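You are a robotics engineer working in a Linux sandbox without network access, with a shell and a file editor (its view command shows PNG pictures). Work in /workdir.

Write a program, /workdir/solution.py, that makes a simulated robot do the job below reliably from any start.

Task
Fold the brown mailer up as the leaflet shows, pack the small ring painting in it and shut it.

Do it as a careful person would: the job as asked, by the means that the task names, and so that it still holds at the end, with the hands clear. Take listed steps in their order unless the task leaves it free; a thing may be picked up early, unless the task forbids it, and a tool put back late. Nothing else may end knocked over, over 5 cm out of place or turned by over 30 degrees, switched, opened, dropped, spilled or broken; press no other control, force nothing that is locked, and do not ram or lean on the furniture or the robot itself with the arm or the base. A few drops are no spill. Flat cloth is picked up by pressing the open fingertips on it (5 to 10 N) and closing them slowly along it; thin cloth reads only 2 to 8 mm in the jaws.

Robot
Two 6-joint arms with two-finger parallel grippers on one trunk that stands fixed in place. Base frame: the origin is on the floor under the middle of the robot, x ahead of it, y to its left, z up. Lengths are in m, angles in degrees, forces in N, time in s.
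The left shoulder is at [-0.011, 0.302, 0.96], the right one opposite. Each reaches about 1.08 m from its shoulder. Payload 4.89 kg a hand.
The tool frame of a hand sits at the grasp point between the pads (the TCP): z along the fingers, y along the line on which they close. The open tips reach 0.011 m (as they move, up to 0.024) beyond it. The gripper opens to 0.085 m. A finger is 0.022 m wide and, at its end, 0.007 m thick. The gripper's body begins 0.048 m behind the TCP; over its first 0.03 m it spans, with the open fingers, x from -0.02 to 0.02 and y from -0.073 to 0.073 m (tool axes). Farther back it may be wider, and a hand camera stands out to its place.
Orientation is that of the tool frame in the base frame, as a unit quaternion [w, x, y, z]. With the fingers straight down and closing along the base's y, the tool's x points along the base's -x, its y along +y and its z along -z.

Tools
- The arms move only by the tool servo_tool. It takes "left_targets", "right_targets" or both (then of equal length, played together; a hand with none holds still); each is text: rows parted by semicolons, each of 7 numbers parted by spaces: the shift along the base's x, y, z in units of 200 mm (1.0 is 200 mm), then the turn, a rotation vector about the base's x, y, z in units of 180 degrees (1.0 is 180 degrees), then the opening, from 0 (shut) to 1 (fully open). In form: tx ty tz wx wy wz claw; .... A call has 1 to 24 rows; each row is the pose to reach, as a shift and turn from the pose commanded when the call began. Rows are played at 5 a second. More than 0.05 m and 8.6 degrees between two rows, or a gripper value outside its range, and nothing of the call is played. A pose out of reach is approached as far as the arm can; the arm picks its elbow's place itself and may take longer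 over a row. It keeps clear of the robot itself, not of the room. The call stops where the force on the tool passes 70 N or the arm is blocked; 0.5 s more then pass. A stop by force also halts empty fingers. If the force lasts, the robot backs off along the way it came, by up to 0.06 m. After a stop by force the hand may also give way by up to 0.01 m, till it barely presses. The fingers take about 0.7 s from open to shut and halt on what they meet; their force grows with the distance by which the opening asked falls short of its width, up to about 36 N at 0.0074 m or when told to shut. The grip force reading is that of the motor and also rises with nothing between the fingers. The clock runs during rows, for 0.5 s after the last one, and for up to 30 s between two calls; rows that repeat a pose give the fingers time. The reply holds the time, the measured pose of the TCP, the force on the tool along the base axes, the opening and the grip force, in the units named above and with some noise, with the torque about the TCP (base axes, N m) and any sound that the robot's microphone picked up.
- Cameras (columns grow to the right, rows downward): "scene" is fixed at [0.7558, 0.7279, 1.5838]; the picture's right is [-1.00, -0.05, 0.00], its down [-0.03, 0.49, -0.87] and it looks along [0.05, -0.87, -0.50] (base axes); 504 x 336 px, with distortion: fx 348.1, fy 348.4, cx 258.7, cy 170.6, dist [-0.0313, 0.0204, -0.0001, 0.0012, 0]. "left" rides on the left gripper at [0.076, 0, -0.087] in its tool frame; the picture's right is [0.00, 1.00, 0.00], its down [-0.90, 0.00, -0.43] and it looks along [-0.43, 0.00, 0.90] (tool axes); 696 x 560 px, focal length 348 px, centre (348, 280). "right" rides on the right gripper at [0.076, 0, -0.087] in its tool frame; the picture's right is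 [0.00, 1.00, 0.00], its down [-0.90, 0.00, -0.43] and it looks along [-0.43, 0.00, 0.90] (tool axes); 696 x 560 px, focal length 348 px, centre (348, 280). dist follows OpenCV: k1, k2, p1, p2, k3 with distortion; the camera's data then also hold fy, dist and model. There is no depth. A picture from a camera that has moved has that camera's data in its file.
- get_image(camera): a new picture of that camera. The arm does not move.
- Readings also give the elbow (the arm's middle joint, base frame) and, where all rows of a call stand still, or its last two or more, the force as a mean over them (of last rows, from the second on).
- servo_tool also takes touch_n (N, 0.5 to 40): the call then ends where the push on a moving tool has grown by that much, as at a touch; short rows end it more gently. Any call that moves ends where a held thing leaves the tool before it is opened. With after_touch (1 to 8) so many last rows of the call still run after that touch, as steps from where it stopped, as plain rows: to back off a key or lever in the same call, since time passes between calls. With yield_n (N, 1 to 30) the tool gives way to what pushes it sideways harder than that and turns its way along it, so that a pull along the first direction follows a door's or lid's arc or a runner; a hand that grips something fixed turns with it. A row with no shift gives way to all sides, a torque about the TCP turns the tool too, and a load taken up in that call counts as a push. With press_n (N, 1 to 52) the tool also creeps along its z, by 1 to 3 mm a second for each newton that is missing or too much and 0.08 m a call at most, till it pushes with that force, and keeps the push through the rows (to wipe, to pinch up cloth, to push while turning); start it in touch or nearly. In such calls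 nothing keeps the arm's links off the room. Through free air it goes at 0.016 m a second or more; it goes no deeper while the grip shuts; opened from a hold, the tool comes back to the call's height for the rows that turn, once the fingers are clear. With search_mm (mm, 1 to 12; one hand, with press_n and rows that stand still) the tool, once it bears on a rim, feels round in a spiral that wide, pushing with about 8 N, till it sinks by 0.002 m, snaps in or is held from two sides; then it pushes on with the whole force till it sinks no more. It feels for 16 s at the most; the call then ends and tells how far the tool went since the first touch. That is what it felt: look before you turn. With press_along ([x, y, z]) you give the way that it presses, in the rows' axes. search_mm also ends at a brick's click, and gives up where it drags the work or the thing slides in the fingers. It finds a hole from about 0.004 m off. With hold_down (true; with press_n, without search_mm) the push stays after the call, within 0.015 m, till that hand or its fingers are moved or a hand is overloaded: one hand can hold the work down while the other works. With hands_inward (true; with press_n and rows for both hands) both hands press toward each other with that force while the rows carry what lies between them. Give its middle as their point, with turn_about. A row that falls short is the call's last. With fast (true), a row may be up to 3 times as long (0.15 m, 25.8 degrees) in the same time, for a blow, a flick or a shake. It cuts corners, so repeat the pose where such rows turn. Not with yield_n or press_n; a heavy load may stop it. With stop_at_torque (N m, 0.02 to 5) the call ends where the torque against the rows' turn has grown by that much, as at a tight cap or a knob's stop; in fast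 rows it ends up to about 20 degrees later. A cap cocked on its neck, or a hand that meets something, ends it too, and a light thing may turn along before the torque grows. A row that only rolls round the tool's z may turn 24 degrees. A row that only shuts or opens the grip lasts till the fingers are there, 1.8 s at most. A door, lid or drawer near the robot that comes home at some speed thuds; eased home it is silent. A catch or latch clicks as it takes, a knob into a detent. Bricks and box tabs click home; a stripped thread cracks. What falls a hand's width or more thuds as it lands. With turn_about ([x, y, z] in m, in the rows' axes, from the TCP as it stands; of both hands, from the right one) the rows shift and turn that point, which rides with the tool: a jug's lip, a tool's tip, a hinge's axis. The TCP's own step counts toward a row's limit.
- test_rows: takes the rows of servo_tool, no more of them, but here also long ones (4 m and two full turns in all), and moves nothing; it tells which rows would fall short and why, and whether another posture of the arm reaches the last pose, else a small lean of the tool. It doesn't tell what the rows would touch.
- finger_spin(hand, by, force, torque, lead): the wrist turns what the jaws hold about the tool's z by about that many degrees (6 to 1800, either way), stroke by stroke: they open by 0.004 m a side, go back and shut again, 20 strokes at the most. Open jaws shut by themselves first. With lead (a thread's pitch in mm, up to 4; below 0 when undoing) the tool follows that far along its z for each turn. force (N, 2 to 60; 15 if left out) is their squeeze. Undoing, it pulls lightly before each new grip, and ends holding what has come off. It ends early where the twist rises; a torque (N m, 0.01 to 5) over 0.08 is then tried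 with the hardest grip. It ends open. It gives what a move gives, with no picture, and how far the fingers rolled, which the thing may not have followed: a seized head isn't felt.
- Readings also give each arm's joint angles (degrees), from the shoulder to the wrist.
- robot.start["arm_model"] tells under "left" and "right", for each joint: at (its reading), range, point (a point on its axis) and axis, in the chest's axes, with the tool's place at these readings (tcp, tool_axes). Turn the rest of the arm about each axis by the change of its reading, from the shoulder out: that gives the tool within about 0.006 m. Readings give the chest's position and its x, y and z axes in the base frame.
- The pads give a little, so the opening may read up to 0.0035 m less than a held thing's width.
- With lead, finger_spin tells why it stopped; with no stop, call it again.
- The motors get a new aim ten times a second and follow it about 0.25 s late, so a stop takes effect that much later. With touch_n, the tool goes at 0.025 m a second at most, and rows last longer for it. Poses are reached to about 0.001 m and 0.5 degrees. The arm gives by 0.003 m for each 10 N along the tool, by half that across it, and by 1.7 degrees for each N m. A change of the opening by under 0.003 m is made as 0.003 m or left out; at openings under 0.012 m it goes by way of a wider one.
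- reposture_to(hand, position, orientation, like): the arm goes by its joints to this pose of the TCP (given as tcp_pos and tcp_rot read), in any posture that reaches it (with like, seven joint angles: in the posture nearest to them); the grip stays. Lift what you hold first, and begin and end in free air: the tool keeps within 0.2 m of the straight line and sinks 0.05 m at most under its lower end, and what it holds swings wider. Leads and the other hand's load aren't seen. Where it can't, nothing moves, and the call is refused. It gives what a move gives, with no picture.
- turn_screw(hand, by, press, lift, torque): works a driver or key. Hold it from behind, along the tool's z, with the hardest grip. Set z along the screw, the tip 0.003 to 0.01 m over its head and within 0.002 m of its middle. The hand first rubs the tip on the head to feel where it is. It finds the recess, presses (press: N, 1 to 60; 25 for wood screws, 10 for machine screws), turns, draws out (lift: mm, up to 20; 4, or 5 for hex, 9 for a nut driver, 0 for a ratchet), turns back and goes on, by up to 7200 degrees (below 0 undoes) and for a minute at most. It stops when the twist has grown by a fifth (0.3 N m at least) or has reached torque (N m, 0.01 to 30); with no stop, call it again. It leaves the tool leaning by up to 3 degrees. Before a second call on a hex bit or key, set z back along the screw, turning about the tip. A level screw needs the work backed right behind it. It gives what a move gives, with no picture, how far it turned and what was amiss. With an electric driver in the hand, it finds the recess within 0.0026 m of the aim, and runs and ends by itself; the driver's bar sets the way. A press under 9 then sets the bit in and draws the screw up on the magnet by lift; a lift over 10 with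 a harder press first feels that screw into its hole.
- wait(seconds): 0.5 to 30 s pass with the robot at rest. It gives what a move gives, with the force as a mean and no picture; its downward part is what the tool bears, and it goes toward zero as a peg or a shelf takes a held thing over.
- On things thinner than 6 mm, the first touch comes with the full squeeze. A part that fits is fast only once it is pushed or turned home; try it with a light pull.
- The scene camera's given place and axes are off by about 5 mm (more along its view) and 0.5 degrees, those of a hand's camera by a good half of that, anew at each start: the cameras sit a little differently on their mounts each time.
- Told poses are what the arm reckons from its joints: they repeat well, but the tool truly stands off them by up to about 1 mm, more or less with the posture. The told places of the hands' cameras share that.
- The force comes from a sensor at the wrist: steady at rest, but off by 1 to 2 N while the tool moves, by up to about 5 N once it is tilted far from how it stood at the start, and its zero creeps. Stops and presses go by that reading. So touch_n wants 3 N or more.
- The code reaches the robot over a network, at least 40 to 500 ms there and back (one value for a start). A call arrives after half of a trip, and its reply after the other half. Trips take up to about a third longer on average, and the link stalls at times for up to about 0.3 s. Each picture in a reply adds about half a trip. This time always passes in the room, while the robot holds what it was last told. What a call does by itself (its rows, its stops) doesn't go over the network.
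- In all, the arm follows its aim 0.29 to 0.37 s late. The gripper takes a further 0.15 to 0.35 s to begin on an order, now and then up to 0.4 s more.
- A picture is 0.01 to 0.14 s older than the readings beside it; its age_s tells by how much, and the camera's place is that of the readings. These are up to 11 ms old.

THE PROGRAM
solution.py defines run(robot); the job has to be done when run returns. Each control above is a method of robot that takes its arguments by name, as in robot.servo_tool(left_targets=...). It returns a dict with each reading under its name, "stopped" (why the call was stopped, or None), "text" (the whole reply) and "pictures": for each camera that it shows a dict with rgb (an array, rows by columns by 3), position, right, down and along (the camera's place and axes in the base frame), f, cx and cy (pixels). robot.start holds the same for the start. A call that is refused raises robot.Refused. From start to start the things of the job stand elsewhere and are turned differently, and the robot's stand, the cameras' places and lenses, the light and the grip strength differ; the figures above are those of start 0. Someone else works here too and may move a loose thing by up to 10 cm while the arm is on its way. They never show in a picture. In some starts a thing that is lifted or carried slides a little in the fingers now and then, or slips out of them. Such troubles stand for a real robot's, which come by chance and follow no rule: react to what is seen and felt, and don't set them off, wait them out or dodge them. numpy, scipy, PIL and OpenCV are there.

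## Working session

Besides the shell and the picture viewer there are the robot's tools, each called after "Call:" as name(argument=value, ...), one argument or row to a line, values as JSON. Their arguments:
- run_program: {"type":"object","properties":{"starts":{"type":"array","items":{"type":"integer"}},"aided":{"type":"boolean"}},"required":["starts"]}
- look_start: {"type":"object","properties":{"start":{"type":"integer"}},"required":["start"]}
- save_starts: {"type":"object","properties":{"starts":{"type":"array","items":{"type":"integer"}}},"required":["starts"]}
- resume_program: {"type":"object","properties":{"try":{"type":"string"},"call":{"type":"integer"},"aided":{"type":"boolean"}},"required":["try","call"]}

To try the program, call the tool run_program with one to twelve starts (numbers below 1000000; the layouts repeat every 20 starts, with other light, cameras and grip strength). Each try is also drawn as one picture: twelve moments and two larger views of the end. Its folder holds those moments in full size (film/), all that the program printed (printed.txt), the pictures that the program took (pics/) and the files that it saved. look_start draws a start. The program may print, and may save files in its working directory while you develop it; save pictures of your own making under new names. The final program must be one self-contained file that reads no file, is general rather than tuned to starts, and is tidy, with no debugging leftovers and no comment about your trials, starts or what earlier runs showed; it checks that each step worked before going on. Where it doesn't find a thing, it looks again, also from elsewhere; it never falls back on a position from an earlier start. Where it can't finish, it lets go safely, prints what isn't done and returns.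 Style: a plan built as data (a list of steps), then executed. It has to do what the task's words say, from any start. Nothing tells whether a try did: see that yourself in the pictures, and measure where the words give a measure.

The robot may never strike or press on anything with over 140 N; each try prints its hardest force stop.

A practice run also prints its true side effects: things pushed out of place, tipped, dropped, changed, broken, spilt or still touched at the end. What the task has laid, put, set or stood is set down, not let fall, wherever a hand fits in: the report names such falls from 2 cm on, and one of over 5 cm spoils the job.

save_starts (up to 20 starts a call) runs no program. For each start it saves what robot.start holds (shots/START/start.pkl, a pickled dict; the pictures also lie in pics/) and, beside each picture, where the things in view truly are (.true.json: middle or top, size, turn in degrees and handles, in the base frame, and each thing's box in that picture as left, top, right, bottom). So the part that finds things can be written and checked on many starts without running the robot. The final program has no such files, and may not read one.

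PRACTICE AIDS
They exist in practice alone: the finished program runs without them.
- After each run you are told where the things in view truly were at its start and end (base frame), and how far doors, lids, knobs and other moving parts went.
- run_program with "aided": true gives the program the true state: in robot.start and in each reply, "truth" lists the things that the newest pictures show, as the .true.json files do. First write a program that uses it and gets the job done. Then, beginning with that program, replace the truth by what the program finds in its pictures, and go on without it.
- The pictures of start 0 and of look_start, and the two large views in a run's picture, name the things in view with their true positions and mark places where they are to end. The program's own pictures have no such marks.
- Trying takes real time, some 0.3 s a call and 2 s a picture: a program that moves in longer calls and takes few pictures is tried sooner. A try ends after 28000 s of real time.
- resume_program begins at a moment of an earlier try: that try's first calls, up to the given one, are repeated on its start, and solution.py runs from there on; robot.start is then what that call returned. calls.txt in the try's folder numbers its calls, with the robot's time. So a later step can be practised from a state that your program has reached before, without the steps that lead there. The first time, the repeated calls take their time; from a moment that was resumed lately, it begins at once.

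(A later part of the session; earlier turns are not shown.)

View /workdir/v/end_153.png

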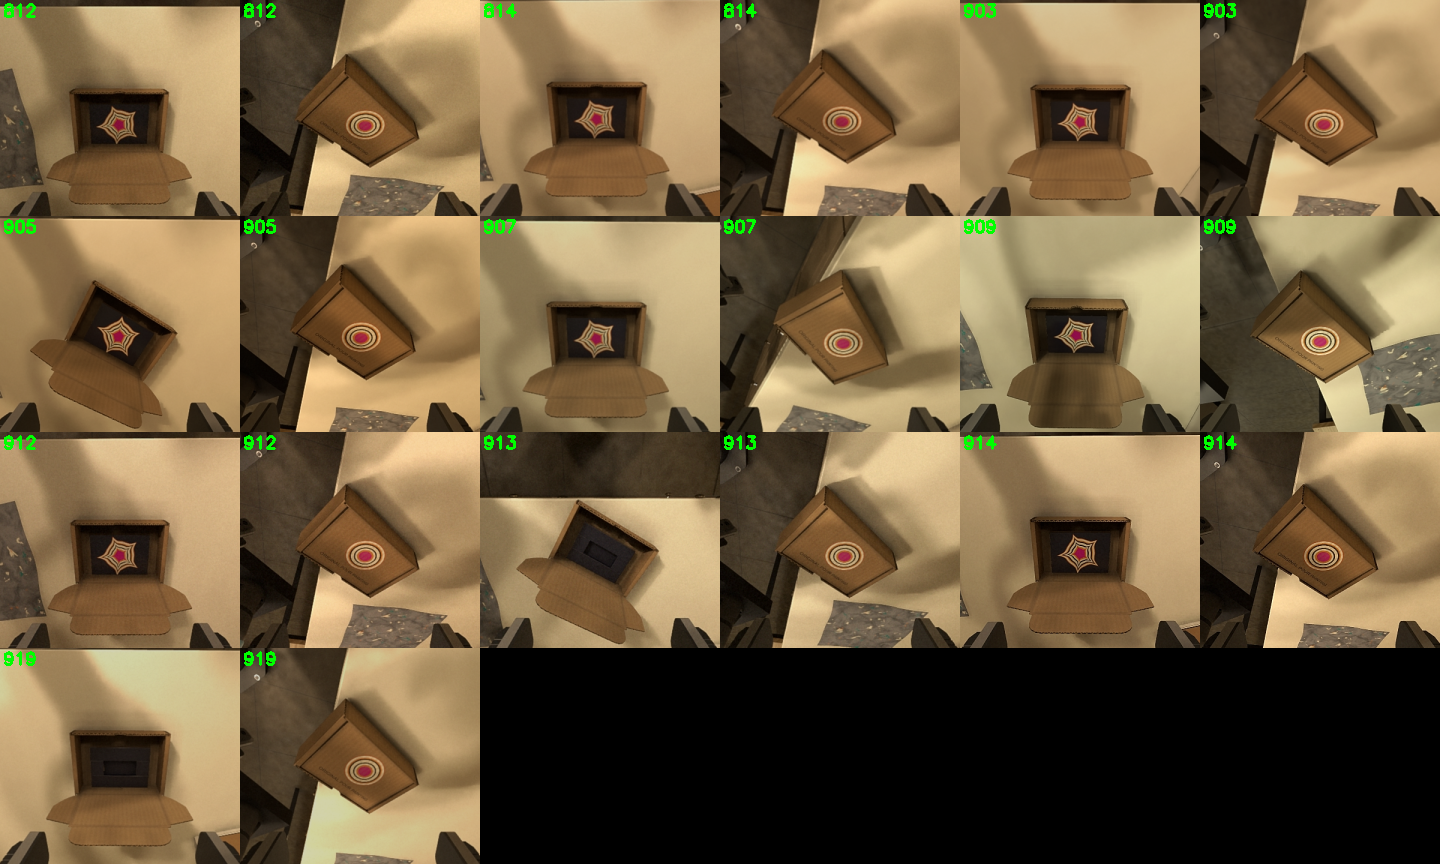

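Call:
run_program(
  starts=[900,901,902,904,906,908,910,911,915,916,917,918],
)

```text
start 900: the program ran to its end; ended at 694 s after 302 calls; force stops 0; side effects: none; picture: runs/154_start900/film.png
truly, at the start (base frame, m): brown mailer middle [0.853, -0.271, 0.913], turned 111.0 degrees; small ring painting middle [1.008, -0.072, 0.967], turned 85.0 degrees; brown mailer inside top [0.85, -0.272, 0.914], turned 111.0 degrees; brown mailer tuck flap middle [0.613, -0.362, 0.912], turned to 0.0 degrees (shut 90.0, open 0.0); brown mailer right lid wing middle [0.652, -0.239, 0.913], turned to 0.0 degrees (shut 90.0, open 0.0); brown mailer lid middle [0.69, -0.333, 0.913], turned to 0.0 degrees (shut 90.0, open 0.0); brown mailer left lid wing middle [0.725, -0.428, 0.913], turned to 0.0 degrees (shut 90.0, open 0.0); brown mailer right back ear middle [0.73, -0.192, 0.913], turned to -0.0 degrees (shut 90.0, open 0.0); brown mailer back wall middle [0.771, -0.302, 0.913], turned to -0.1 degrees (shut 90.0, open 0.0); brown mailer left back ear middle [0.814, -0.411, 0.913], turned to -0.0 degrees (shut 90.0, open 0.0); brown mailer right outer wall middle [0.81, -0.158, 0.913], turned to -0.0 degrees (shut 90.0, open 0.0); brown mailer right wall top middle [0.8, -0.131, 0.913], turned to -0.0 degrees (shut 90.0, open 0.0); brown mailer right inner wall middle [0.789, -0.103, 0.913], turned to 0.0 degrees (shut 90.0, open 0.0); side cupboard drawer middle [0.67, -0.442, 0.753], slid to 0.0 (shut 0.0, open 0.4); grey wiping cloth middle [0.483, -0.693, 0.912], its own corners [[0.277, -0.709, 0.912], [0.491, -0.892, 0.912], [0.679, -0.68, 0.912], [0.465, -0.496, 0.912]], 100% lying open; brown mailer left outer wall middle [0.896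, -0.383, 0.913], turned to -0.0 degrees (shut 90.0, open 0.0)
truly, at the end (base frame, m): brown mailer inside top [0.627, -0.286, 0.914], turned -74.0 degrees; brown mailer left wall top middle [0.599, -0.2, 0.965], turned to 93.5 degrees (shut 90.0, open 0.0); brown mailer left front ear middle [0.566, -0.21, 0.938], turned to 89.5 degrees (shut 90.0, open 0.0); brown mailer left outer wall middle [0.598, -0.197, 0.939], turned to 89.5 degrees (shut 90.0, open 0.0); brown mailer left lid wing middle [0.601, -0.208, 0.944], turned to 88.8 degrees (shut 90.0, open 0.0); brown mailer left inner wall middle [0.6, -0.204, 0.939], turned to 85.8 degrees (shut 90.0, open 0.0); brown mailer left back ear middle [0.632, -0.191, 0.937], turned to 89.5 degrees (shut 90.0, open 0.0); brown mailer front wall middle [0.564, -0.304, 0.939], turned to 89.2 degrees (shut 90.0, open 0.0); brown mailer tuck flap middle [0.567, -0.303, 0.938], turned to 88.6 degrees (shut 90.0, open 0.0); brown mailer lid middle [0.624, -0.287, 0.963], turned to 90.9 degrees (shut 90.0, open 0.0); brown mailer back wall middle [0.682, -0.271, 0.939], turned to 91.2 degrees (shut 90.0, open 0.0); brown mailer right lid wing middle [0.645, -0.367, 0.944], turned to 88.8 degrees (shut 90.0, open 0.0); brown mailer right wall top middle [0.648, -0.374, 0.965], turned to 92.7 degrees (shut 90.0, open 0.0); brown mailer right front ear middle [0.614, -0.383, 0.938], turned to 89.5 degrees (shut 90.0, open 0.0); brown mailer right inner wall middle [0.647, -0.37, 0.939], turned to 86.6 degrees (shut 90.0, open 0.0); brown mailer right outer wall middle [0.649, -0.377, 0.939], turned to 89.5 degrees (shut 90.0, open 0.0)
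truly, parts that move: brown mailer tuck flap turns from 90 (shut) to 0 (open) degrees: 0 at the start, -0.3 to 123.8 on the way, 88.6 at the end; brown mailer right lid wing turns from 90 (shut) to 0 (open) degrees: 0 at the start, 0 to 140.1 on the way, 88.8 at the end; brown mailer lid turns from 90 (shut) to 0 (open) degrees: 0 at the start, -11.4 to 90.9 on the way, 90.9 at the end; brown mailer left lid wing turns from 90 (shut) to 0 (open) degrees: 0 at the start, 0 to 145.7 on the way, 88.8 at the end; brown mailer right back ear turns from 90 (shut) to 0 (open) degrees: -0 at the start, -6.8 to 142.5 on the way, 89.6 at the end; brown mailer back wall turns from 90 (shut) to 0 (open) degrees: -0.1 at the start, -0.2 to 141.1 on the way, 91.2 at the end; brown mailer left back ear turns from 90 (shut) to 0 (open) degrees: -0 at the start, -10.8 to 139.2 on the way, 89.5 at the end; brown mailer right outer wall turns from 90 (shut) to 0 (open) degrees: -0 at the start, -3.7 to 90.5 on the way, 89.5 at the end
The mailer is folded, packed and shut.

start 901: the program ran to its end; ended at 763 s after 323 calls; force stops 0; side effects: none; picture: runs/154_start901/film.png
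truly, at the start (base frame, m): brown mailer middle [0.75, -0.334, 0.913], turned -161.0 degrees; small ring painting middle [0.91, -0.098, 0.967], turned -101.0 degrees; brown mailer inside top [0.752, -0.338, 0.914], turned -161.0 degrees; brown mailer right inner wall middle [0.581, -0.393, 0.913], turned to 0.0 degrees (shut 90.0, open 0.0); brown mailer right wall top middle [0.609, -0.384, 0.913], turned to -0.0 degrees (shut 90.0, open 0.0); brown mailer right front ear middle [0.611, -0.291, 0.913], turned to -0.0 degrees (shut 90.0, open 0.0); brown mailer right outer wall middle [0.637, -0.374, 0.913], turned to -0.0 degrees (shut 90.0, open 0.0); brown mailer right back ear middle [0.669, -0.455, 0.913], turned to -0.0 degrees (shut 90.0, open 0.0); brown mailer front wall middle [0.721, -0.251, 0.913], turned to -0.0 degrees (shut 90.0, open 0.0); brown mailer right lid wing middle [0.713, -0.534, 0.913], turned to 0.0 degrees (shut 90.0, open 0.0)
truly, at the end (base frame, m): brown mailer middle [0.577, -0.328, 0.912], turned -73.0 degrees; small ring painting middle [0.59, -0.324, 0.922], turned -74.0 degrees; brown mailer inside top [0.581, -0.327, 0.914], turned -73.0 degrees; brown mailer left wall top middle [0.551, -0.241, 0.965], turned to 94.4 degrees (shut 90.0, open 0.0); brown mailer left front ear middle [0.518, -0.252, 0.938], turned to 89.5 degrees (shut 90.0, open 0.0); brown mailer left outer wall middle [0.55, -0.238, 0.939], turned to 89.5 degrees (shut 90.0, open 0.0); brown mailer left lid wing middle [0.553, -0.249, 0.944], turned to 88.8 degrees (shut 90.0, open 0.0); brown mailer left inner wall middle [0.552, -0.245, 0.939], turned to 84.8 degrees (shut 90.0, open 0.0); brown mailer lid middle [0.578, -0.328, 0.963], turned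 to 90.9 degrees (shut 90.0, open 0.0); brown mailer front wall middle [0.518, -0.346, 0.939], turned to 89.1 degrees (shut 90.0, open 0.0); brown mailer back wall middle [0.636, -0.31, 0.939], turned to 91.3 degrees (shut 90.0, open 0.0); brown mailer right lid wing middle [0.601, -0.407, 0.944], turned to 88.8 degrees (shut 90.0, open 0.0); brown mailer right wall top middle [0.604, -0.414, 0.965], turned to 92.9 degrees (shut 90.0, open 0.0); brown mailer right front ear middle [0.57, -0.424, 0.938], turned to 89.5 degrees (shut 90.0, open 0.0); brown mailer right inner wall middle [0.602, -0.41, 0.939], turned to 86.3 degrees (shut 90.0, open 0.0); brown mailer right outer wall middle [0.605, -0.417, 0.939], turned to 89.5 degrees (shut 90.0, open 0.0)
truly, parts that move: brown mailer right inner wall turns from 90 (shut) to 0 (open) degrees: 0 at the start, -1 to 108.3 on the way, 86.3 at the end; brown mailer right wall top turns from 90 (shut) to 0 (open) degrees: -0 at the start, -1.4 to 99.5 on the way, 92.9 at the end; brown mailer right front ear turns from 90 (shut) to 0 (open) degrees: -0 at the start, -6.6 to 140.3 on the way, 89.5 at the end; brown mailer right outer wall turns from 90 (shut) to 0 (open) degrees: -0 at the start, -3.6 to 90.5 on the way, 89.5 at the end; brown mailer right back ear turns from 90 (shut) to 0 (open) degrees: -0 at the start, -6.7 to 142.2 on the way, 89.6 at the end; brown mailer front wall turns from 90 (shut) to 0 (open) degrees: -0 at the start, -0.2 to 140.7 on the way, 89.1 at the end; brown mailer right lid wing turns from 90 (shut) to 0 (open) degrees: 0 at the start, 0 to 140.4 on the way, 88.8 at the end; brown mailer back wall turns from 90 (shut) to 0 (open) degrees: -0.1 at the start, -0.1 to 140.8 on the way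, 91.3 at the end
The mailer is folded, packed and shut.

start 902: the program ran to its end; ended at 736 s after 322 calls; force stops 0; side effects: none; picture: runs/154_start902/film.png
truly, at the start (base frame, m): brown mailer middle [0.745, -0.301, 0.913], turned -132.0 degrees; small ring painting middle [0.99, -0.064, 0.967], turned -8.0 degrees; brown mailer inside top [0.748, -0.304, 0.914], turned -132.0 degrees; brown mailer right front ear middle [0.602, -0.329, 0.913], turned to -0.0 degrees (shut 90.0, open 0.0); brown mailer right inner wall middle [0.625, -0.434, 0.913], turned to 0.0 degrees (shut 90.0, open 0.0); brown mailer right wall top middle [0.645, -0.412, 0.913], turned to -0.0 degrees (shut 90.0, open 0.0); brown mailer right outer wall middle [0.665, -0.39, 0.913], turned to -0.0 degrees (shut 90.0, open 0.0); brown mailer front wall middle [0.68, -0.242, 0.913], turned to -0.0 degrees (shut 90.0, open 0.0); brown mailer left front ear middle [0.76, -0.156, 0.913], turned to -0.0 degrees (shut 90.0, open 0.0); brown mailer right back ear middle [0.731, -0.446, 0.913], turned to -0.0 degrees (shut 90.0, open 0.0)
truly, at the end (base frame, m): brown mailer middle [0.605, -0.304, 0.912], turned -74.0 degrees; small ring painting middle [0.614, -0.302, 0.922], turned -75.0 degrees; brown mailer inside top [0.609, -0.303, 0.914], turned -74.0 degrees; brown mailer left wall top middle [0.58, -0.218, 0.965], turned to 94.1 degrees (shut 90.0, open 0.0); brown mailer left outer wall middle [0.579, -0.214, 0.939], turned to 89.5 degrees (shut 90.0, open 0.0); brown mailer left lid wing middle [0.581, -0.225, 0.944], turned to 88.8 degrees (shut 90.0, open 0.0); brown mailer left inner wall middle [0.581, -0.221, 0.939], turned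 to 85.2 degrees (shut 90.0, open 0.0); brown mailer front wall middle [0.545, -0.321, 0.939], turned to 89.1 degrees (shut 90.0, open 0.0); brown mailer lid middle [0.605, -0.304, 0.963], turned to 90.9 degrees (shut 90.0, open 0.0); brown mailer back wall middle [0.663, -0.287, 0.939], turned to 91.3 degrees (shut 90.0, open 0.0); brown mailer right wall top middle [0.63, -0.391, 0.965], turned to 93.3 degrees (shut 90.0, open 0.0); brown mailer right front ear middle [0.597, -0.4, 0.938], turned to 89.5 degrees (shut 90.0, open 0.0); brown mailer right inner wall middle [0.629, -0.387, 0.939], turned to 85.9 degrees (shut 90.0, open 0.0); brown mailer right outer wall middle [0.631, -0.394, 0.939], turned to 89.5 degrees (shut 90.0, open 0.0); picture holder middle [0.99, -0.064, 0.928], turned -8.0 degrees
truly, parts that move: brown mailer right front ear turns from 90 (shut) to 0 (open) degrees: -0 at the start, -6.6 to 140.5 on the way, 89.5 at the end; brown mailer right inner wall turns from 90 (shut) to 0 (open) degrees: 0 at the start, -0.9 to 108.8 on the way, 85.9 at the end; brown mailer right wall top turns from 90 (shut) to 0 (open) degrees: -0 at the start, -1.3 to 99.6 on the way, 93.3 at the end; brown mailer right outer wall turns from 90 (shut) to 0 (open) degrees: -0 at the start, -4.3 to 90.5 on the way, 89.5 at the end; brown mailer front wall turns from 90 (shut) to 0 (open) degrees: -0 at the start, -0 to 140.5 on the way, 89.1 at the end; brown mailer left front ear turns from 90 (shut) to 0 (open) degrees: -0 at the start, -8.8 to 141.6 on the way, 89.5 at the end; brown mailer right back ear turns from 90 (shut) to 0 (open) degrees: -0 at the start, -6.9 to 142.2 on the way, 89.6 at the end; brown mailer back wall turns from 90 (shut) to 0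 (open) degrees: -0.1 at the start, -0.2 to 140.7 on the way, 91.3 at the end
The mailer is folded, packed and shut.

start 904: the program ran to its end; ended at 779 s after 333 calls; force stops 0; side effects: none; picture: runs/154_start904/film.png
truly, at the start (base frame, m): brown mailer middle [0.773, -0.383, 0.913], turned -46.0 degrees; small ring painting middle [0.978, -0.018, 0.967], turned 58.0 degrees; brown mailer inside top [0.776, -0.38, 0.914], turned -46.0 degrees; brown mailer left front ear middle [0.629, -0.358, 0.913], turned to -0.0 degrees (shut 90.0, open 0.0); brown mailer left inner wall middle [0.649, -0.254, 0.913], turned to 0.0 degrees (shut 90.0, open 0.0); brown mailer left wall top middle [0.669, -0.275, 0.913], turned to -0.0 degrees (shut 90.0, open 0.0); brown mailer left outer wall middle [0.69, -0.296, 0.913], turned to -0.0 degrees (shut 90.0, open 0.0); brown mailer front wall middle [0.71, -0.444, 0.913], turned to -0.0 degrees (shut 90.0, open 0.0); brown mailer left back ear middle [0.755, -0.239, 0.913], turned to -0.0 degrees (shut 90.0, open 0.0); brown mailer right front ear middle [0.791, -0.528, 0.913], turned to -0.0 degrees (shut 90.0, open 0.0); brown mailer back wall middle [0.837, -0.322, 0.913], turned to -0.1 degrees (shut 90.0, open 0.0); grey wiping cloth middle [0.448, -0.728, 0.912], its own corners [[0.241, -0.744, 0.912], [0.455, -0.927, 0.912], [0.643, -0.715, 0.912], [0.43, -0.532, 0.912]], 100% lying open
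truly, at the end (base frame, m): small ring painting middle [0.619, -0.294, 0.922], turned 106.0 degrees; brown mailer left wall top middle [0.58, -0.211, 0.965], turned to 91.8 degrees (shut 90.0, open 0.0); brown mailer left outer wall middle [0.579, -0.208, 0.939], turned to 89.5 degrees (shut 90.0, open 0.0); brown mailer left lid wing middle [0.582, -0.219, 0.944], turned to 88.8 degrees (shut 90.0, open 0.0); brown mailer lid middle [0.608, -0.297, 0.963], turned to 90.9 degrees (shut 90.0, open 0.0); brown mailer front wall middle [0.548, -0.316, 0.939], turned to 89.1 degrees (shut 90.0, open 0.0); brown mailer back wall middle [0.665, -0.279, 0.939], turned to 91.3 degrees (shut 90.0, open 0.0); brown mailer right wall top middle [0.634, -0.383, 0.965], turned to 91.7 degrees (shut 90.0, open 0.0); brown mailer right inner wall middle [0.633, -0.38, 0.939], turned to 87.5 degrees (shut 90.0, open 0.0); brown mailer right outer wall middle [0.635, -0.387, 0.939], turned to 89.5 degrees (shut 90.0, open 0.0); picture holder middle [0.979, -0.018, 0.928], turned 58.0 degrees; side cupboard drawer middle [0.635, -0.478, 0.753], slid to 0.0 (shut 0.0, open 0.4)
truly, parts that move: brown mailer left front ear turns from 90 (shut) to 0 (open) degrees: -0 at the start, -7.8 to 140.8 on the way, 89.5 at the end; brown mailer left inner wall turns from 90 (shut) to 0 (open) degrees: 0 at the start, -0.3 to 108.7 on the way, 87.4 at the end; brown mailer left wall top turns from 90 (shut) to 0 (open) degrees: -0 at the start, -0.1 to 99.4 on the way, 91.8 at the end; brown mailer left outer wall turns from 90 (shut) to 0 (open) degrees: -0 at the start, -1.8 to 90.5 on the way, 89.5 at the end; brown mailer front wall turns from 90 (shut) to 0 (open) degrees: -0 at the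 start, -0.2 to 140 on the way, 89.1 at the end; brown mailer left back ear turns from 90 (shut) to 0 (open) degrees: -0 at the start, -9.1 to 137.7 on the way, 89.5 at the end; brown mailer right front ear turns from 90 (shut) to 0 (open) degrees: -0 at the start, -5.5 to 138.2 on the way, 89.5 at the end; brown mailer back wall turns from 90 (shut) to 0 (open) degrees: -0.1 at the start, -0.2 to 140.3 on the way, 91.3 at the end
The mailer is folded, packed and shut.

start 906: the program ran to its end; ended at 790 s after 312 calls; force stops 0; side effects: none; picture: runs/154_start906/film.png
truly, at the start (base frame, m): brown mailer middle [0.777, -0.322, 0.913], turned -84.0 degrees; small ring painting middle [0.979, -0.019, 0.967], turned 51.0 degrees; brown mailer inside top [0.781, -0.322, 0.914], turned -84.0 degrees; brown mailer front wall middle [0.69, -0.332, 0.913], turned to -0.0 degrees (shut 90.0, open 0.0); brown mailer left front ear middle [0.678, -0.216, 0.913], turned to -0.0 degrees (shut 90.0, open 0.0); brown mailer right front ear middle [0.704, -0.449, 0.913], turned to -0.0 degrees (shut 90.0, open 0.0); brown mailer left outer wall middle [0.764, -0.203, 0.913], turned to -0.0 degrees (shut 90.0, open 0.0); brown mailer right outer wall middle [0.791, -0.442, 0.913], turned to -0.0 degrees (shut 90.0, open 0.0); grey wiping cloth middle [0.518, -0.657, 0.912], its own corners [[0.312, -0.673, 0.912], [0.526, -0.857, 0.912], [0.714, -0.644, 0.912], [0.5, -0.461, 0.912]], 100% lying open; brown mailer left wall top middle [0.76, -0.174, 0.913], turned to -0.0 degrees (shut 90.0, open 0.0); brown mailer right wall top middle [0.794, -0.471, 0.913], turned to -0.0 degrees (shut 90.0, open 0.0); brown mailer left inner wall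 middle [0.757, -0.144, 0.913], turned to 0.0 degrees (shut 90.0, open 0.0); brown mailer right inner wall middle [0.797, -0.501, 0.913], turned to 0.0 degrees (shut 90.0, open 0.0); brown mailer back wall middle [0.865, -0.313, 0.913], turned to -0.1 degrees (shut 90.0, open 0.0)
truly, at the end (base frame, m): brown mailer left wall top middle [0.599, -0.2, 0.965], turned to 93.9 degrees (shut 90.0, open 0.0); brown mailer left outer wall middle [0.598, -0.197, 0.939], turned to 89.5 degrees (shut 90.0, open 0.0); brown mailer left lid wing middle [0.6, -0.208, 0.944], turned to 88.8 degrees (shut 90.0, open 0.0); brown mailer left inner wall middle [0.6, -0.204, 0.939], turned to 85.4 degrees (shut 90.0, open 0.0); brown mailer front wall middle [0.563, -0.303, 0.939], turned to 89.1 degrees (shut 90.0, open 0.0); brown mailer lid middle [0.623, -0.287, 0.963], turned to 90.9 degrees (shut 90.0, open 0.0); brown mailer back wall middle [0.681, -0.271, 0.939], turned to 91.3 degrees (shut 90.0, open 0.0); brown mailer right wall top middle [0.646, -0.374, 0.965], turned to 91.4 degrees (shut 90.0, open 0.0); brown mailer right inner wall middle [0.645, -0.371, 0.939], turned to 87.8 degrees (shut 90.0, open 0.0); brown mailer right outer wall middle [0.647, -0.378, 0.939], turned to 89.5 degrees (shut 90.0, open 0.0); side cupboard drawer middle [0.706, -0.407, 0.753], slid to 0.0 (shut 0.0, open 0.4); picture holder middle [0.979, -0.019, 0.928], turned 51.0 degrees
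truly, parts that move: brown mailer front wall turns from 90 (shut) to 0 (open) degrees: -0 at the start, -0.2 to 140.8 on the way, 89.1 at the end; brown mailer left front ear turns from 90 (shut) to 0 (open) degrees: -0 at the start, -9.6 to 139.3 on the way, 89.5 at the end; brown mailer right front ear turns from 90 (shut) to 0 (open) degrees: -0 at the start, -6.6 to 140.8 on the way, 89.5 at the end; brown mailer left outer wall turns from 90 (shut) to 0 (open) degrees: -0 at the start, -2.1 to 90.5 on the way, 89.5 at the end; brown mailer right outer wall turns from 90 (shut) to 0 (open) degrees: -0 at the start, -3.7 to 90.5 on the way, 89.5 at the end; brown mailer left wall top turns from 90 (shut) to 0 (open) degrees: -0 at the start, -0 to 99.6 on the way, 93.9 at the end; brown mailer right wall top turns from 90 (shut) to 0 (open) degrees: -0 at the start, -1 to 91.5 on the way, 91.4 at the end; brown mailer left inner wall turns from 90 (shut) to 0 (open) degrees: 0 at the start, 0 to 108.2 on the way, 85.4 at the end
The mailer is folded, packed and shut.

start 908: the program ran to its end; ended at 760 s after 315 calls; force stops 0; side effects: none; picture: runs/154_start908/film.png
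truly, at the start (base frame, m): brown mailer middle [0.823, -0.197, 0.913], turned 117.0 degrees; small ring painting middle [1.005, -0.012, 0.967], turned -161.0 degrees; brown mailer inside top [0.819, -0.199, 0.914], turned 117.0 degrees; brown mailer tuck flap middle [0.593, -0.312, 0.912], turned to 0.0 degrees (shut 90.0, open 0.0); brown mailer right lid wing middle [0.62, -0.186, 0.913], turned to 0.0 degrees (shut 90.0, open 0.0); brown mailer lid middle [0.667, -0.275, 0.913], turned to 0.0 degrees (shut 90.0, open 0.0); brown mailer right inner wall middle [0.743, -0.037, 0.913], turned to 0.0 degrees (shut 90.0, open 0.0); brown mailer right back ear middle [0.693, -0.131, 0.913], turned to -0.0 degrees (shut 90.0, open 0.0); brown mailer left lid wing middle [0.711, -0.367, 0.913], turned to 0.0 degrees (shut 90.0, open 0.0); brown mailer right wall top middle [0.756, -0.063, 0.913], turned to -0.0 degrees (shut 90.0, open 0.0); brown mailer right outer wall middle [0.769, -0.09, 0.913], turned to -0.0 degrees (shut 90.0, open 0.0); brown mailer back wall middle [0.744, -0.237, 0.913], turned to -0.1 degrees (shut 90.0, open 0.0)
truly, at the end (base frame, m): brown mailer middle [0.616, -0.289, 0.912], turned -73.0 degrees; small ring painting middle [0.627, -0.287, 0.922], turned -74.0 degrees; brown mailer inside top [0.62, -0.287, 0.914], turned -73.0 degrees; brown mailer left wall top middle [0.59, -0.202, 0.965], turned to 92.8 degrees (shut 90.0, open 0.0); brown mailer left front ear middle [0.557, -0.212, 0.938], turned to 89.5 degrees (shut 90.0, open 0.0); brown mailer left outer wall middle [0.589, -0.199, 0.939], turned to 89.5 degrees (shut 90.0, open 0.0); brown mailer left inner wall middle [0.591, -0.206, 0.939], turned to 86.5 degrees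 (shut 90.0, open 0.0); brown mailer left lid wing middle [0.592, -0.21, 0.944], turned to 88.8 degrees (shut 90.0, open 0.0); brown mailer left back ear middle [0.622, -0.193, 0.937], turned to 89.5 degrees (shut 90.0, open 0.0); brown mailer lid middle [0.617, -0.288, 0.963], turned to 90.9 degrees (shut 90.0, open 0.0); brown mailer front wall middle [0.557, -0.306, 0.939], turned to 89.1 degrees (shut 90.0, open 0.0); brown mailer tuck flap middle [0.56, -0.306, 0.938], turned to 88.7 degrees (shut 90.0, open 0.0); brown mailer back wall middle [0.674, -0.271, 0.939], turned to 91.3 degrees (shut 90.0, open 0.0); brown mailer right lid wing middle [0.639, -0.368, 0.944], turned to 88.8 degrees (shut 90.0, open 0.0); brown mailer right wall top middle [0.642, -0.375, 0.965], turned to 93.6 degrees (shut 90.0, open 0.0); brown mailer right front ear middle [0.609, -0.385, 0.938], turned to 89.5 degrees (shut 90.0, open 0.0)
truly, parts that move: brown mailer tuck flap turns from 90 (shut) to 0 (open) degrees: 0 at the start, -0.5 to 120.1 on the way, 88.7 at the end; brown mailer right lid wing turns from 90 (shut) to 0 (open) degrees: 0 at the start, 0 to 141.7 on the way, 88.8 at the end; brown mailer lid turns from 90 (shut) to 0 (open) degrees: 0 at the start, -10.6 to 90.9 on the way, 90.9 at the end; brown mailer right inner wall turns from 90 (shut) to 0 (open) degrees: 0 at the start, -1.1 to 108.8 on the way, 85.6 at the end; brown mailer right back ear turns from 90 (shut) to 0 (open) degrees: -0 at the start, -6.2 to 138.7 on the way, 89.6 at the end; brown mailer left lid wing turns from 90 (shut) to 0 (open) degrees: 0 at the start, -0.2 to 143.4 on the way, 88.8 at the end; brown mailer right wall top turns from 90 (shut) to 0 (open) degrees: -0 at the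 start, -1.4 to 99.6 on the way, 93.6 at the end; brown mailer right outer wall turns from 90 (shut) to 0 (open) degrees: -0 at the start, -4.1 to 90.4 on the way, 89.5 at the end
The mailer is folded, packed and shut.

start 910: the program ran to its end; ended at 701 s after 304 calls; force stops 0; side effects: none; picture: runs/154_start910/film.png
truly, at the start (base frame, m): brown mailer middle [0.827, -0.442, 0.913], turned 135.0 degrees; small ring painting middle [1.006, -0.042, 0.967], turned -121.0 degrees; brown mailer inside top [0.824, -0.445, 0.914], turned 135.0 degrees; brown mailer right lid wing middle [0.631, -0.496, 0.913], turned to 0.0 degrees (shut 90.0, open 0.0); brown mailer tuck flap middle [0.646, -0.625, 0.912], turned to 0.0 degrees (shut 90.0, open 0.0); brown mailer right back ear middle [0.683, -0.421, 0.913], turned to -0.0 degrees (shut 90.0, open 0.0); brown mailer lid middle [0.704, -0.566, 0.913], turned to 0.0 degrees (shut 90.0, open 0.0); grey wiping cloth middle [0.483, -0.763, 0.912], its own corners [[0.277, -0.78, 0.912], [0.491, -0.963, 0.912], [0.679, -0.75, 0.912], [0.465, -0.567, 0.912]], 100% lying open; brown mailer back wall middle [0.765, -0.505, 0.913], turned to -0.1 degrees (shut 90.0, open 0.0); brown mailer right inner wall middle [0.7, -0.316, 0.913], turned to 0.0 degrees (shut 90.0, open 0.0); brown mailer right wall top middle [0.721, -0.337, 0.913], turned to -0.0 degrees (shut 90.0, open 0.0); brown mailer right outer wall middle [0.742, -0.358, 0.913], turned to -0.0 degrees (shut 90.0, open 0.0)
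truly, at the end (base frame, m): small ring painting middle [0.614, -0.347, 0.922], turned -61.0 degrees; brown mailer left wall top middle [0.559, -0.273, 0.965], turned to 93.5 degrees (shut 90.0, open 0.0); brown mailer left outer wall middle [0.557, -0.271, 0.939], turned to 89.5 degrees (shut 90.0, open 0.0); brown mailer left lid wing middle [0.562, -0.281, 0.944], turned to 88.8 degrees (shut 90.0, open 0.0); brown mailer left inner wall middle [0.561, -0.277, 0.939], turned to 85.7 degrees (shut 90.0, open 0.0); brown mailer front wall middle [0.551, -0.383, 0.939], turned to 89.1 degrees (shut 90.0, open 0.0); brown mailer lid middle [0.605, -0.351, 0.963], turned to 90.8 degrees (shut 90.0, open 0.0); brown mailer back wall middle [0.657, -0.321, 0.939], turned to 91.4 degrees (shut 90.0, open 0.0); brown mailer right wall top middle [0.65, -0.429, 0.965], turned to 94.0 degrees (shut 90.0, open 0.0); brown mailer right inner wall middle [0.648, -0.426, 0.939], turned to 85.2 degrees (shut 90.0, open 0.0); brown mailer right outer wall middle [0.651, -0.432, 0.939], turned to 89.5 degrees (shut 90.0, open 0.0); side cupboard drawer middle [0.67, -0.513, 0.753], slid to 0.0 (shut 0.0, open 0.4)
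truly, parts that move: brown mailer right lid wing turns from 90 (shut) to 0 (open) degrees: 0 at the start, 0 to 140.1 on the way, 88.8 at the end; brown mailer tuck flap turns from 90 (shut) to 0 (open) degrees: 0 at the start, -0.1 to 121.2 on the way, 88.7 at the end; brown mailer right back ear turns from 90 (shut) to 0 (open) degrees: -0 at the start, -6.1 to 142.4 on the way, 89.6 at the end; brown mailer lid turns from 90 (shut) to 0 (open) degrees: 0 at the start, -11 to 90.9 on the way, 90.8 at the end; brown mailer back wall turns from 90 (shut) to 0 (open) degrees: -0.1 at the start, -0.1 to 140.3 on the way, 91.4 at the end; brown mailer right inner wall turns from 90 (shut) to 0 (open) degrees: 0 at the start, -1 to 109.4 on the way, 85.2 at the end; brown mailer right wall top turns from 90 (shut) to 0 (open) degrees: -0 at the start, -1.3 to 99.5 on the way, 94 at the end; brown mailer right outer wall turns from 90 (shut) to 0 (open) degrees: -0 at the start, -4 to 90.5 on the way, 89.5 at the end
The mailer is folded, packed and shut.

start 911: the program ran to its end; ended at 697 s after 308 calls; force stops 0; side effects: none; picture: runs/154_start911/film.png
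truly, at the start (base frame, m): brown mailer middle [0.726, -0.322, 0.913], turned 157.0 degrees; small ring painting middle [1.012, -0.063, 0.967], turned -55.0 degrees; brown mailer inside top [0.724, -0.325, 0.914], turned 157.0 degrees; brown mailer right back ear middle [0.584, -0.356, 0.913], turned to -0.0 degrees (shut 90.0, open 0.0); brown mailer right inner wall middle [0.561, -0.251, 0.913], turned to 0.0 degrees (shut 90.0, open 0.0); brown mailer right lid wing middle [0.563, -0.444, 0.913], turned to 0.0 degrees (shut 90.0, open 0.0); brown mailer right wall top middle [0.588, -0.263, 0.913], turned to -0.0 degrees (shut 90.0, open 0.0); brown mailer right outer wall middle [0.615, -0.275, 0.913], turned to -0.0 degrees (shut 90.0, open 0.0); brown mailer right front ear middle [0.652, -0.196, 0.913], turned to -0.0 degrees (shut 90.0, open 0.0); brown mailer back wall middle [0.691, -0.403, 0.913], turned to -0.1 degrees (shut 90.0, open 0.0); brown mailer lid middle [0.657, -0.482, 0.913], turned to 0.0 degrees (shut 90.0, open 0.0); brown mailer tuck flap middle [0.625, -0.558, 0.912], turned to 0.0 degrees (shut 90.0, open 0.0)
truly, at the end (base frame, m): brown mailer middle [0.625, -0.285, 0.912], turned -74.0 degrees; brown mailer inside top [0.629, -0.284, 0.914], turned -74.0 degrees; brown mailer left wall top middle [0.6, -0.198, 0.965], turned to 92.5 degrees (shut 90.0, open 0.0); brown mailer left outer wall middle [0.599, -0.195, 0.939], turned to 89.5 degrees (shut 90.0, open 0.0); brown mailer left inner wall middle [0.601, -0.202, 0.939], turned to 86.7 degrees (shut 90.0, open 0.0); brown mailer left lid wing middle [0.601, -0.206, 0.944], turned to 88.8 degrees (shut 90.0, open 0.0); brown mailer left back ear middle [0.632,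 -0.189, 0.937], turned to 89.5 degrees (shut 90.0, open 0.0); brown mailer front wall middle [0.566, -0.302, 0.939], turned to 89.2 degrees (shut 90.0, open 0.0); brown mailer lid middle [0.625, -0.285, 0.963], turned to 90.9 degrees (shut 90.0, open 0.0); brown mailer back wall middle [0.684, -0.268, 0.939], turned to 91.3 degrees (shut 90.0, open 0.0); brown mailer right lid wing middle [0.647, -0.364, 0.944], turned to 88.8 degrees (shut 90.0, open 0.0); brown mailer right wall top middle [0.65, -0.372, 0.965], turned to 92.6 degrees (shut 90.0, open 0.0); brown mailer right inner wall middle [0.649, -0.368, 0.939], turned to 86.6 degrees (shut 90.0, open 0.0); brown mailer right outer wall middle [0.651, -0.375, 0.939], turned to 89.5 degrees (shut 90.0, open 0.0); brown mailer right back ear middle [0.683, -0.362, 0.937], turned to 89.5 degrees (shut 90.0, open 0.0)
truly, parts that move: brown mailer right back ear turns from 90 (shut) to 0 (open) degrees: -0 at the start, -7 to 141.5 on the way, 89.5 at the end; brown mailer right inner wall turns from 90 (shut) to 0 (open) degrees: 0 at the start, -1.1 to 109.1 on the way, 86.6 at the end; brown mailer right lid wing turns from 90 (shut) to 0 (open) degrees: 0 at the start, 0 to 141.9 on the way, 88.8 at the end; brown mailer right wall top turns from 90 (shut) to 0 (open) degrees: -0 at the start, -1.5 to 99.5 on the way, 92.6 at the end; brown mailer right outer wall turns from 90 (shut) to 0 (open) degrees: -0 at the start, -3.8 to 90.5 on the way, 89.5 at the end; brown mailer right front ear turns from 90 (shut) to 0 (open) degrees: -0 at the start, -6.6 to 141.3 on the way, 89.5 at the end; brown mailer back wall turns from 90 (shut) to 0 (open) degrees: -0.1 at the start, -0.2 to 140.8 on the way, 91.3 at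 the end; brown mailer lid turns from 90 (shut) to 0 (open) degrees: 0 at the start, -11.1 to 90.9 on the way, 90.9 at the end
The mailer is folded, packed and shut.

start 915: the program ran to its end; ended at 768 s after 328 calls; force stops 0; side effects: none; picture: runs/154_start915/film.png
truly, at the start (base frame, m): brown mailer middle [0.702, -0.347, 0.913], turned 145.0 degrees; small ring painting middle [0.953, -0.108, 0.967], turned 22.0 degrees; brown mailer inside top [0.699, -0.35, 0.914], turned 145.0 degrees; brown mailer right lid wing middle [0.517, -0.432, 0.913], turned to -0.0 degrees (shut 90.0, open 0.0); brown mailer tuck flap middle [0.554, -0.557, 0.913], turned to 0.0 degrees (shut 90.0, open 0.0); brown mailer lid middle [0.601, -0.489, 0.913], turned to 0.0 degrees (shut 90.0, open 0.0); brown mailer right back ear middle [0.556, -0.35, 0.913], turned to -0.0 degrees (shut 90.0, open 0.0); brown mailer back wall middle [0.651, -0.419, 0.913], turned to -0.1 degrees (shut 90.0, open 0.0); brown mailer left lid wing middle [0.683, -0.549, 0.913], turned to -0.0 degrees (shut 90.0, open 0.0); brown mailer right outer wall middle [0.604, -0.277, 0.913], turned to -0.1 degrees (shut 90.0, open 0.0); brown mailer right wall top middle [0.579, -0.26, 0.913], turned to -0.0 degrees (shut 90.0, open 0.0); brown mailer right inner wall middle [0.555, -0.243, 0.913], turned to 0.0 degrees (shut 90.0, open 0.0); grey wiping cloth middle [0.412, -0.763, 0.912], its own corners [[0.206, -0.78, 0.912], [0.42, -0.963, 0.912], [0.608, -0.75, 0.912], [0.394, -0.567, 0.912]], 100% lying open
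truly, at the end (base frame, m): brown mailer left wall top middle [0.558, -0.237, 0.965], turned to 92.7 degrees (shut 90.0, open 0.0); brown mailer left outer wall middle [0.557, -0.234, 0.939], turned to 89.5 degrees (shut 90.0, open 0.0); brown mailer left lid wing middle [0.559, -0.244, 0.944], turned to 88.8 degrees (shut 90.0, open 0.0); brown mailer left inner wall middle [0.559, -0.24, 0.939], turned to 86.6 degrees (shut 90.0, open 0.0); brown mailer front wall middle [0.526, -0.341, 0.939], turned to 89.2 degrees (shut 90.0, open 0.0); brown mailer lid middle [0.585, -0.323, 0.963], turned to 90.9 degrees (shut 90.0, open 0.0); brown mailer back wall middle [0.643, -0.304, 0.939], turned to 91.2 degrees (shut 90.0, open 0.0); brown mailer right wall top middle [0.612, -0.409, 0.965], turned to 92.0 degrees (shut 90.0, open 0.0); brown mailer right inner wall middle [0.611, -0.405, 0.939], turned to 87.2 degrees (shut 90.0, open 0.0); brown mailer right outer wall middle [0.613, -0.412, 0.939], turned to 89.5 degrees (shut 90.0, open 0.0); picture holder middle [0.953, -0.109, 0.928], turned 25.0 degrees
truly, parts that move: brown mailer right lid wing turns from 90 (shut) to 0 (open) degrees: -0 at the start, -0 to 139.2 on the way, 88.8 at the end; brown mailer tuck flap turns from 90 (shut) to 0 (open) degrees: 0 at the start, -0.8 to 120.1 on the way, 88.7 at the end; brown mailer lid turns from 90 (shut) to 0 (open) degrees: 0 at the start, -10.7 to 90.9 on the way, 90.9 at the end; brown mailer right back ear turns from 90 (shut) to 0 (open) degrees: -0 at the start, -8.3 to 141.2 on the way, 89.6 at the end; brown mailer back wall turns from 90 (shut) to 0 (open) degrees: -0.1 at the start, -0.1 to 141.6 on the way, 91.2 at the end; brown mailer left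 lid wing turns from 90 (shut) to 0 (open) degrees: -0 at the start, -0 to 145.7 on the way, 88.8 at the end; brown mailer right outer wall turns from 90 (shut) to 0 (open) degrees: -0.1 at the start, -3.5 to 90.5 on the way, 89.5 at the end; brown mailer right wall top turns from 90 (shut) to 0 (open) degrees: -0 at the start, -1.2 to 99.6 on the way, 92 at the end
fold the other two ears in: the mailer is no longer where it was
The mailer is folded, packed and shut.

start 916: the program ran to its end; ended at 857 s after 327 calls; force stops 0; side effects: none; picture: runs/154_start916/film.png
truly, at the start (base frame, m): brown mailer middle [0.725, -0.369, 0.912], turned -135.0 degrees; small ring painting middle [0.969, -0.001, 0.967], turned 99.0 degrees; brown mailer inside top [0.728, -0.372, 0.914], turned -135.0 degrees; brown mailer right inner wall middle [0.598, -0.496, 0.912], turned to 0.0 degrees (shut 90.0, open 0.0); brown mailer right front ear middle [0.581, -0.39, 0.912], turned to -0.0 degrees (shut 90.0, open 0.0); brown mailer right wall top middle [0.619, -0.475, 0.912], turned to 0.0 degrees (shut 90.0, open 0.0); brown mailer right outer wall middle [0.64, -0.454, 0.912], turned to 0.0 degrees (shut 90.0, open 0.0); brown mailer right back ear middle [0.703, -0.513, 0.912], turned to 0.0 degrees (shut 90.0, open 0.0); brown mailer front wall middle [0.663, -0.307, 0.912], turned to 0.0 degrees (shut 90.0, open 0.0); brown mailer back wall middle [0.787, -0.432, 0.912], turned to -0.0 degrees (shut 90.0, open 0.0); brown mailer right lid wing middle [0.778, -0.566, 0.912], turned to 0.0 degrees (shut 90.0, open 0.0)
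truly, at the end (base frame, m): brown mailer left wall top middle [0.597, -0.199, 0.965], turned to 92.0 degrees (shut 90.0, open 0.0); brown mailer left outer wall middle [0.596, -0.196, 0.939], turned to 89.5 degrees (shut 90.0, open 0.0); brown mailer left inner wall middle [0.598, -0.203, 0.939], turned to 87.2 degrees (shut 90.0, open 0.0); brown mailer left lid wing middle [0.599, -0.207, 0.944], turned to 88.8 degrees (shut 90.0, open 0.0); brown mailer front wall middle [0.564, -0.304, 0.939], turned to 89.1 degrees (shut 90.0, open 0.0); brown mailer lid middle [0.624, -0.286, 0.963], turned to 90.8 degrees (shut 90.0, open 0.0); brown mailer back wall middle [0.682, -0.268, 0.939], turned to 91.4 degrees (shut 90.0, open 0.0); brown mailer right wall top middle [0.649, -0.372, 0.965], turned to 94.0 degrees (shut 90.0, open 0.0); brown mailer right inner wall middle [0.648, -0.368, 0.939], turned to 85.2 degrees (shut 90.0, open 0.0); brown mailer right outer wall middle [0.65, -0.375, 0.939], turned to 89.5 degrees (shut 90.0, open 0.0); picture holder middle [0.969, -0.001, 0.928], turned 99.0 degrees
truly, parts that move: brown mailer right inner wall turns from 90 (shut) to 0 (open) degrees: 0 at the start, -1.2 to 109 on the way, 85.2 at the end; brown mailer right front ear turns from 90 (shut) to 0 (open) degrees: -0 at the start, -5.3 to 142.3 on the way, 89.5 at the end; brown mailer right wall top turns from 90 (shut) to 0 (open) degrees: 0 at the start, -1.6 to 99.6 on the way, 94 at the end; brown mailer right outer wall turns from 90 (shut) to 0 (open) degrees: 0 at the start, -4.6 to 90.5 on the way, 89.5 at the end; brown mailer right back ear turns from 90 (shut) to 0 (open) degrees: 0 at the start, -4.9 to 141.6 on the way, 89.6 at the end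; brown mailer front wall turns from 90 (shut) to 0 (open) degrees: 0 at the start, 0 to 139.8 on the way, 89.1 at the end; brown mailer back wall turns from 90 (shut) to 0 (open) degrees: -0 at the start, -0.2 to 139.7 on the way, 91.4 at the end; brown mailer right lid wing turns from 90 (shut) to 0 (open) degrees: 0 at the start, 0 to 141.5 on the way, 88.8 at the end
The mailer is folded, packed and shut.

start 917: the program ran to its end; ended at 740 s after 302 calls; force stops 0; side effects: none; picture: runs/154_start917/film.png
truly, at the start (base frame, m): brown mailer middle [0.75, -0.197, 0.913], turned -142.0 degrees; small ring painting middle [0.999, 0.021, 0.967], turned 37.0 degrees; brown mailer inside top [0.753, -0.2, 0.914], turned -142.0 degrees; brown mailer right inner wall middle [0.61, -0.308, 0.913], turned to 0.0 degrees (shut 90.0, open 0.0); brown mailer right wall top middle [0.633, -0.29, 0.913], turned to -0.0 degrees (shut 90.0, open 0.0); brown mailer right outer wall middle [0.656, -0.271, 0.913], turned to -0.0 degrees (shut 90.0, open 0.0); brown mailer right front ear middle [0.605, -0.201, 0.913], turned to -0.0 degrees (shut 90.0, open 0.0); brown mailer right back ear middle [0.712, -0.337, 0.913], turned to -0.0 degrees (shut 90.0, open 0.0); brown mailer front wall middle [0.696, -0.128, 0.913], turned to -0.0 degrees (shut 90.0, open 0.0); brown mailer right lid wing middle [0.78, -0.398, 0.913], turned to 0.0 degrees (shut 90.0, open 0.0); brown mailer back wall middle [0.805, -0.266, 0.913], turned to -0.1 degrees (shut 90.0, open 0.0); brown mailer lid middle [0.859, -0.333, 0.913], turned to 0.0 degrees (shut 90.0, open 0.0); grey wiping cloth middle [0.483, -0.693, 0.912], its own corners [[0.277, -0.709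, 0.912], [0.491, -0.892, 0.912], [0.679, -0.68, 0.912], [0.465, -0.496, 0.912]], 100% lying open; side cupboard drawer middle [0.67, -0.442, 0.753], slid to 0.0 (shut 0.0, open 0.4)
truly, at the end (base frame, m): brown mailer middle [0.603, -0.303, 0.912], turned -74.0 degrees; small ring painting middle [0.613, -0.3, 0.922], turned 105.0 degrees; brown mailer inside top [0.607, -0.302, 0.914], turned -74.0 degrees; brown mailer left wall top middle [0.578, -0.216, 0.965], turned to 93.5 degrees (shut 90.0, open 0.0); brown mailer left front ear middle [0.545, -0.226, 0.938], turned to 89.5 degrees (shut 90.0, open 0.0); brown mailer left outer wall middle [0.578, -0.213, 0.939], turned to 89.5 degrees (shut 90.0, open 0.0); brown mailer left inner wall middle [0.58, -0.22, 0.939], turned to 85.7 degrees (shut 90.0, open 0.0); brown mailer left lid wing middle [0.58, -0.224, 0.944], turned to 88.8 degrees (shut 90.0, open 0.0); brown mailer lid middle [0.603, -0.303, 0.963], turned to 90.8 degrees (shut 90.0, open 0.0); brown mailer front wall middle [0.544, -0.32, 0.939], turned to 89.0 degrees (shut 90.0, open 0.0); brown mailer back wall middle [0.662, -0.286, 0.939], turned to 91.4 degrees (shut 90.0, open 0.0); brown mailer right lid wing middle [0.625, -0.382, 0.944], turned to 88.8 degrees (shut 90.0, open 0.0); brown mailer right wall top middle [0.628, -0.39, 0.965], turned to 91.7 degrees (shut 90.0, open 0.0); brown mailer right front ear middle [0.594, -0.399, 0.938], turned to 89.5 degrees (shut 90.0, open 0.0); brown mailer right inner wall middle [0.627, -0.386, 0.939], turned to 87.5 degrees (shut 90.0, open 0.0); brown mailer right outer wall middle [0.629, -0.393, 0.939], turned to 89.5 degrees (shut 90.0, open 0.0)
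truly, parts that move: brown mailer right inner wall turns from 90 (shut) to 0 (open) degrees: 0 at the start, -1.1 to 108.9 on the way, 87.5 at the end; brown mailer right wall top turns from 90 (shut) to 0 (open) degrees: -0 at the start, -1.5 to 99.5 on the way, 91.7 at the end; brown mailer right outer wall turns from 90 (shut) to 0 (open) degrees: -0 at the start, -4 to 90.5 on the way, 89.5 at the end; brown mailer right front ear turns from 90 (shut) to 0 (open) degrees: -0 at the start, -6.6 to 140.8 on the way, 89.5 at the end; brown mailer right back ear turns from 90 (shut) to 0 (open) degrees: -0 at the start, -6.6 to 141.4 on the way, 89.5 at the end; brown mailer front wall turns from 90 (shut) to 0 (open) degrees: -0 at the start, -0 to 140.5 on the way, 89 at the end; brown mailer right lid wing turns from 90 (shut) to 0 (open) degrees: 0 at the start, 0 to 141.4 on the way, 88.8 at the end; brown mailer back wall turns from 90 (shut) to 0 (open) degrees: -0.1 at the start, -1 to 140.5 on the way, 91.4 at the end
The mailer is folded, packed and shut.

start 918: the program ran to its end; ended at 681 s after 301 calls; force stops 0; side effects: none; picture: runs/154_start918/film.png
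truly, at the start (base frame, m): brown mailer middle [0.693, -0.32, 0.913], turned -170.0 degrees; small ring painting middle [0.918, -0.092, 0.967], turned 31.0 degrees; brown mailer inside top [0.694, -0.323, 0.914], turned -170.0 degrees; brown mailer right back ear middle [0.593, -0.425, 0.913], turned to -0.0 degrees (shut 90.0, open 0.0); brown mailer right lid wing middle [0.624, -0.511, 0.913], turned to 0.0 degrees (shut 90.0, open 0.0); brown mailer right inner wall middle [0.516, -0.351, 0.913], turned to 0.0 degrees (shut 90.0, open 0.0); brown mailer right wall top middle [0.545, -0.346, 0.913], turned to -0.0 degrees (shut 90.0, open 0.0); brown mailer right outer wall middle [0.575, -0.34, 0.913], turned to -0.0 degrees (shut 90.0, open 0.0); brown mailer right front ear middle [0.562, -0.255, 0.913], turned to -0.0 degrees (shut 90.0, open 0.0); brown mailer front wall middle [0.678, -0.233, 0.913], turned to -0.0 degrees (shut 90.0, open 0.0); brown mailer lid middle [0.723, -0.491, 0.913], turned to 0.0 degrees (shut 90.0, open 0.0); brown mailer back wall middle [0.708, -0.406, 0.913], turned to -0.1 degrees (shut 90.0, open 0.0); brown mailer tuck flap middle [0.738, -0.573, 0.912], turned to 0.0 degrees (shut 90.0, open 0.0); grey wiping cloth middle [0.412, -0.763, 0.912], its own corners [[0.206, -0.78, 0.912], [0.42, -0.963, 0.912], [0.608, -0.75, 0.912], [0.394, -0.567, 0.912]], 100% lying open
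truly, at the end (base frame, m): brown mailer middle [0.585, -0.329, 0.912], turned -74.0 degrees; small ring painting middle [0.597, -0.327, 0.922], turned 104.0 degrees; brown mailer inside top [0.589, -0.328, 0.914], turned -74.0 degrees; brown mailer left wall top middle [0.56, -0.242, 0.965], turned to 93.0 degrees (shut 90.0, open 0.0); brown mailer left outer wall middle [0.559, -0.239, 0.939], turned to 89.5 degrees (shut 90.0, open 0.0); brown mailer left lid wing middle [0.562, -0.25, 0.944], turned to 88.8 degrees (shut 90.0, open 0.0); brown mailer left inner wall middle [0.561, -0.246, 0.939], turned to 86.2 degrees (shut 90.0, open 0.0); brown mailer left back ear middle [0.593, -0.233, 0.937], turned to 89.5 degrees (shut 90.0, open 0.0); brown mailer front wall middle [0.525, -0.346, 0.939], turned to 89.1 degrees (shut 90.0, open 0.0); brown mailer lid middle [0.585, -0.329, 0.963], turned to 90.9 degrees (shut 90.0, open 0.0); brown mailer back wall middle [0.643, -0.312, 0.939], turned to 91.3 degrees (shut 90.0, open 0.0); brown mailer right wall top middle [0.609, -0.416, 0.965], turned to 93.4 degrees (shut 90.0, open 0.0); brown mailer right front ear middle [0.576, -0.425, 0.938], turned to 89.5 degrees (shut 90.0, open 0.0); brown mailer right inner wall middle [0.608, -0.412, 0.939], turned to 85.8 degrees (shut 90.0, open 0.0); brown mailer right outer wall middle [0.61, -0.419, 0.939], turned to 89.5 degrees (shut 90.0, open 0.0); picture holder middle [0.918, -0.092, 0.928], turned 31.0 degrees
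truly, parts that move: brown mailer right back ear turns from 90 (shut) to 0 (open) degrees: -0 at the start, -7 to 141.5 on the way, 89.5 at the end; brown mailer right lid wing turns from 90 (shut) to 0 (open) degrees: 0 at the start, 0 to 142.2 on the way, 88.8 at the end; brown mailer right inner wall turns from 90 (shut) to 0 (open) degrees: 0 at the start, -0.5 to 108.7 on the way, 85.8 at the end; brown mailer right wall top turns from 90 (shut) to 0 (open) degrees: -0 at the start, -0.8 to 99.6 on the way, 93.4 at the end; brown mailer right outer wall turns from 90 (shut) to 0 (open) degrees: -0 at the start, -3.3 to 90.5 on the way, 89.5 at the end; brown mailer right front ear turns from 90 (shut) to 0 (open) degrees: -0 at the start, -6.7 to 141.6 on the way, 89.5 at the end; brown mailer front wall turns from 90 (shut) to 0 (open) degrees: -0 at the start, -0 to 140.9 on the way, 89.1 at the end; brown mailer lid turns from 90 (shut) to 0 (open) degrees: 0 at the start, -11.4 to 90.9 on the way, 90.9 at the end
The mailer is folded, packed and shut.
```

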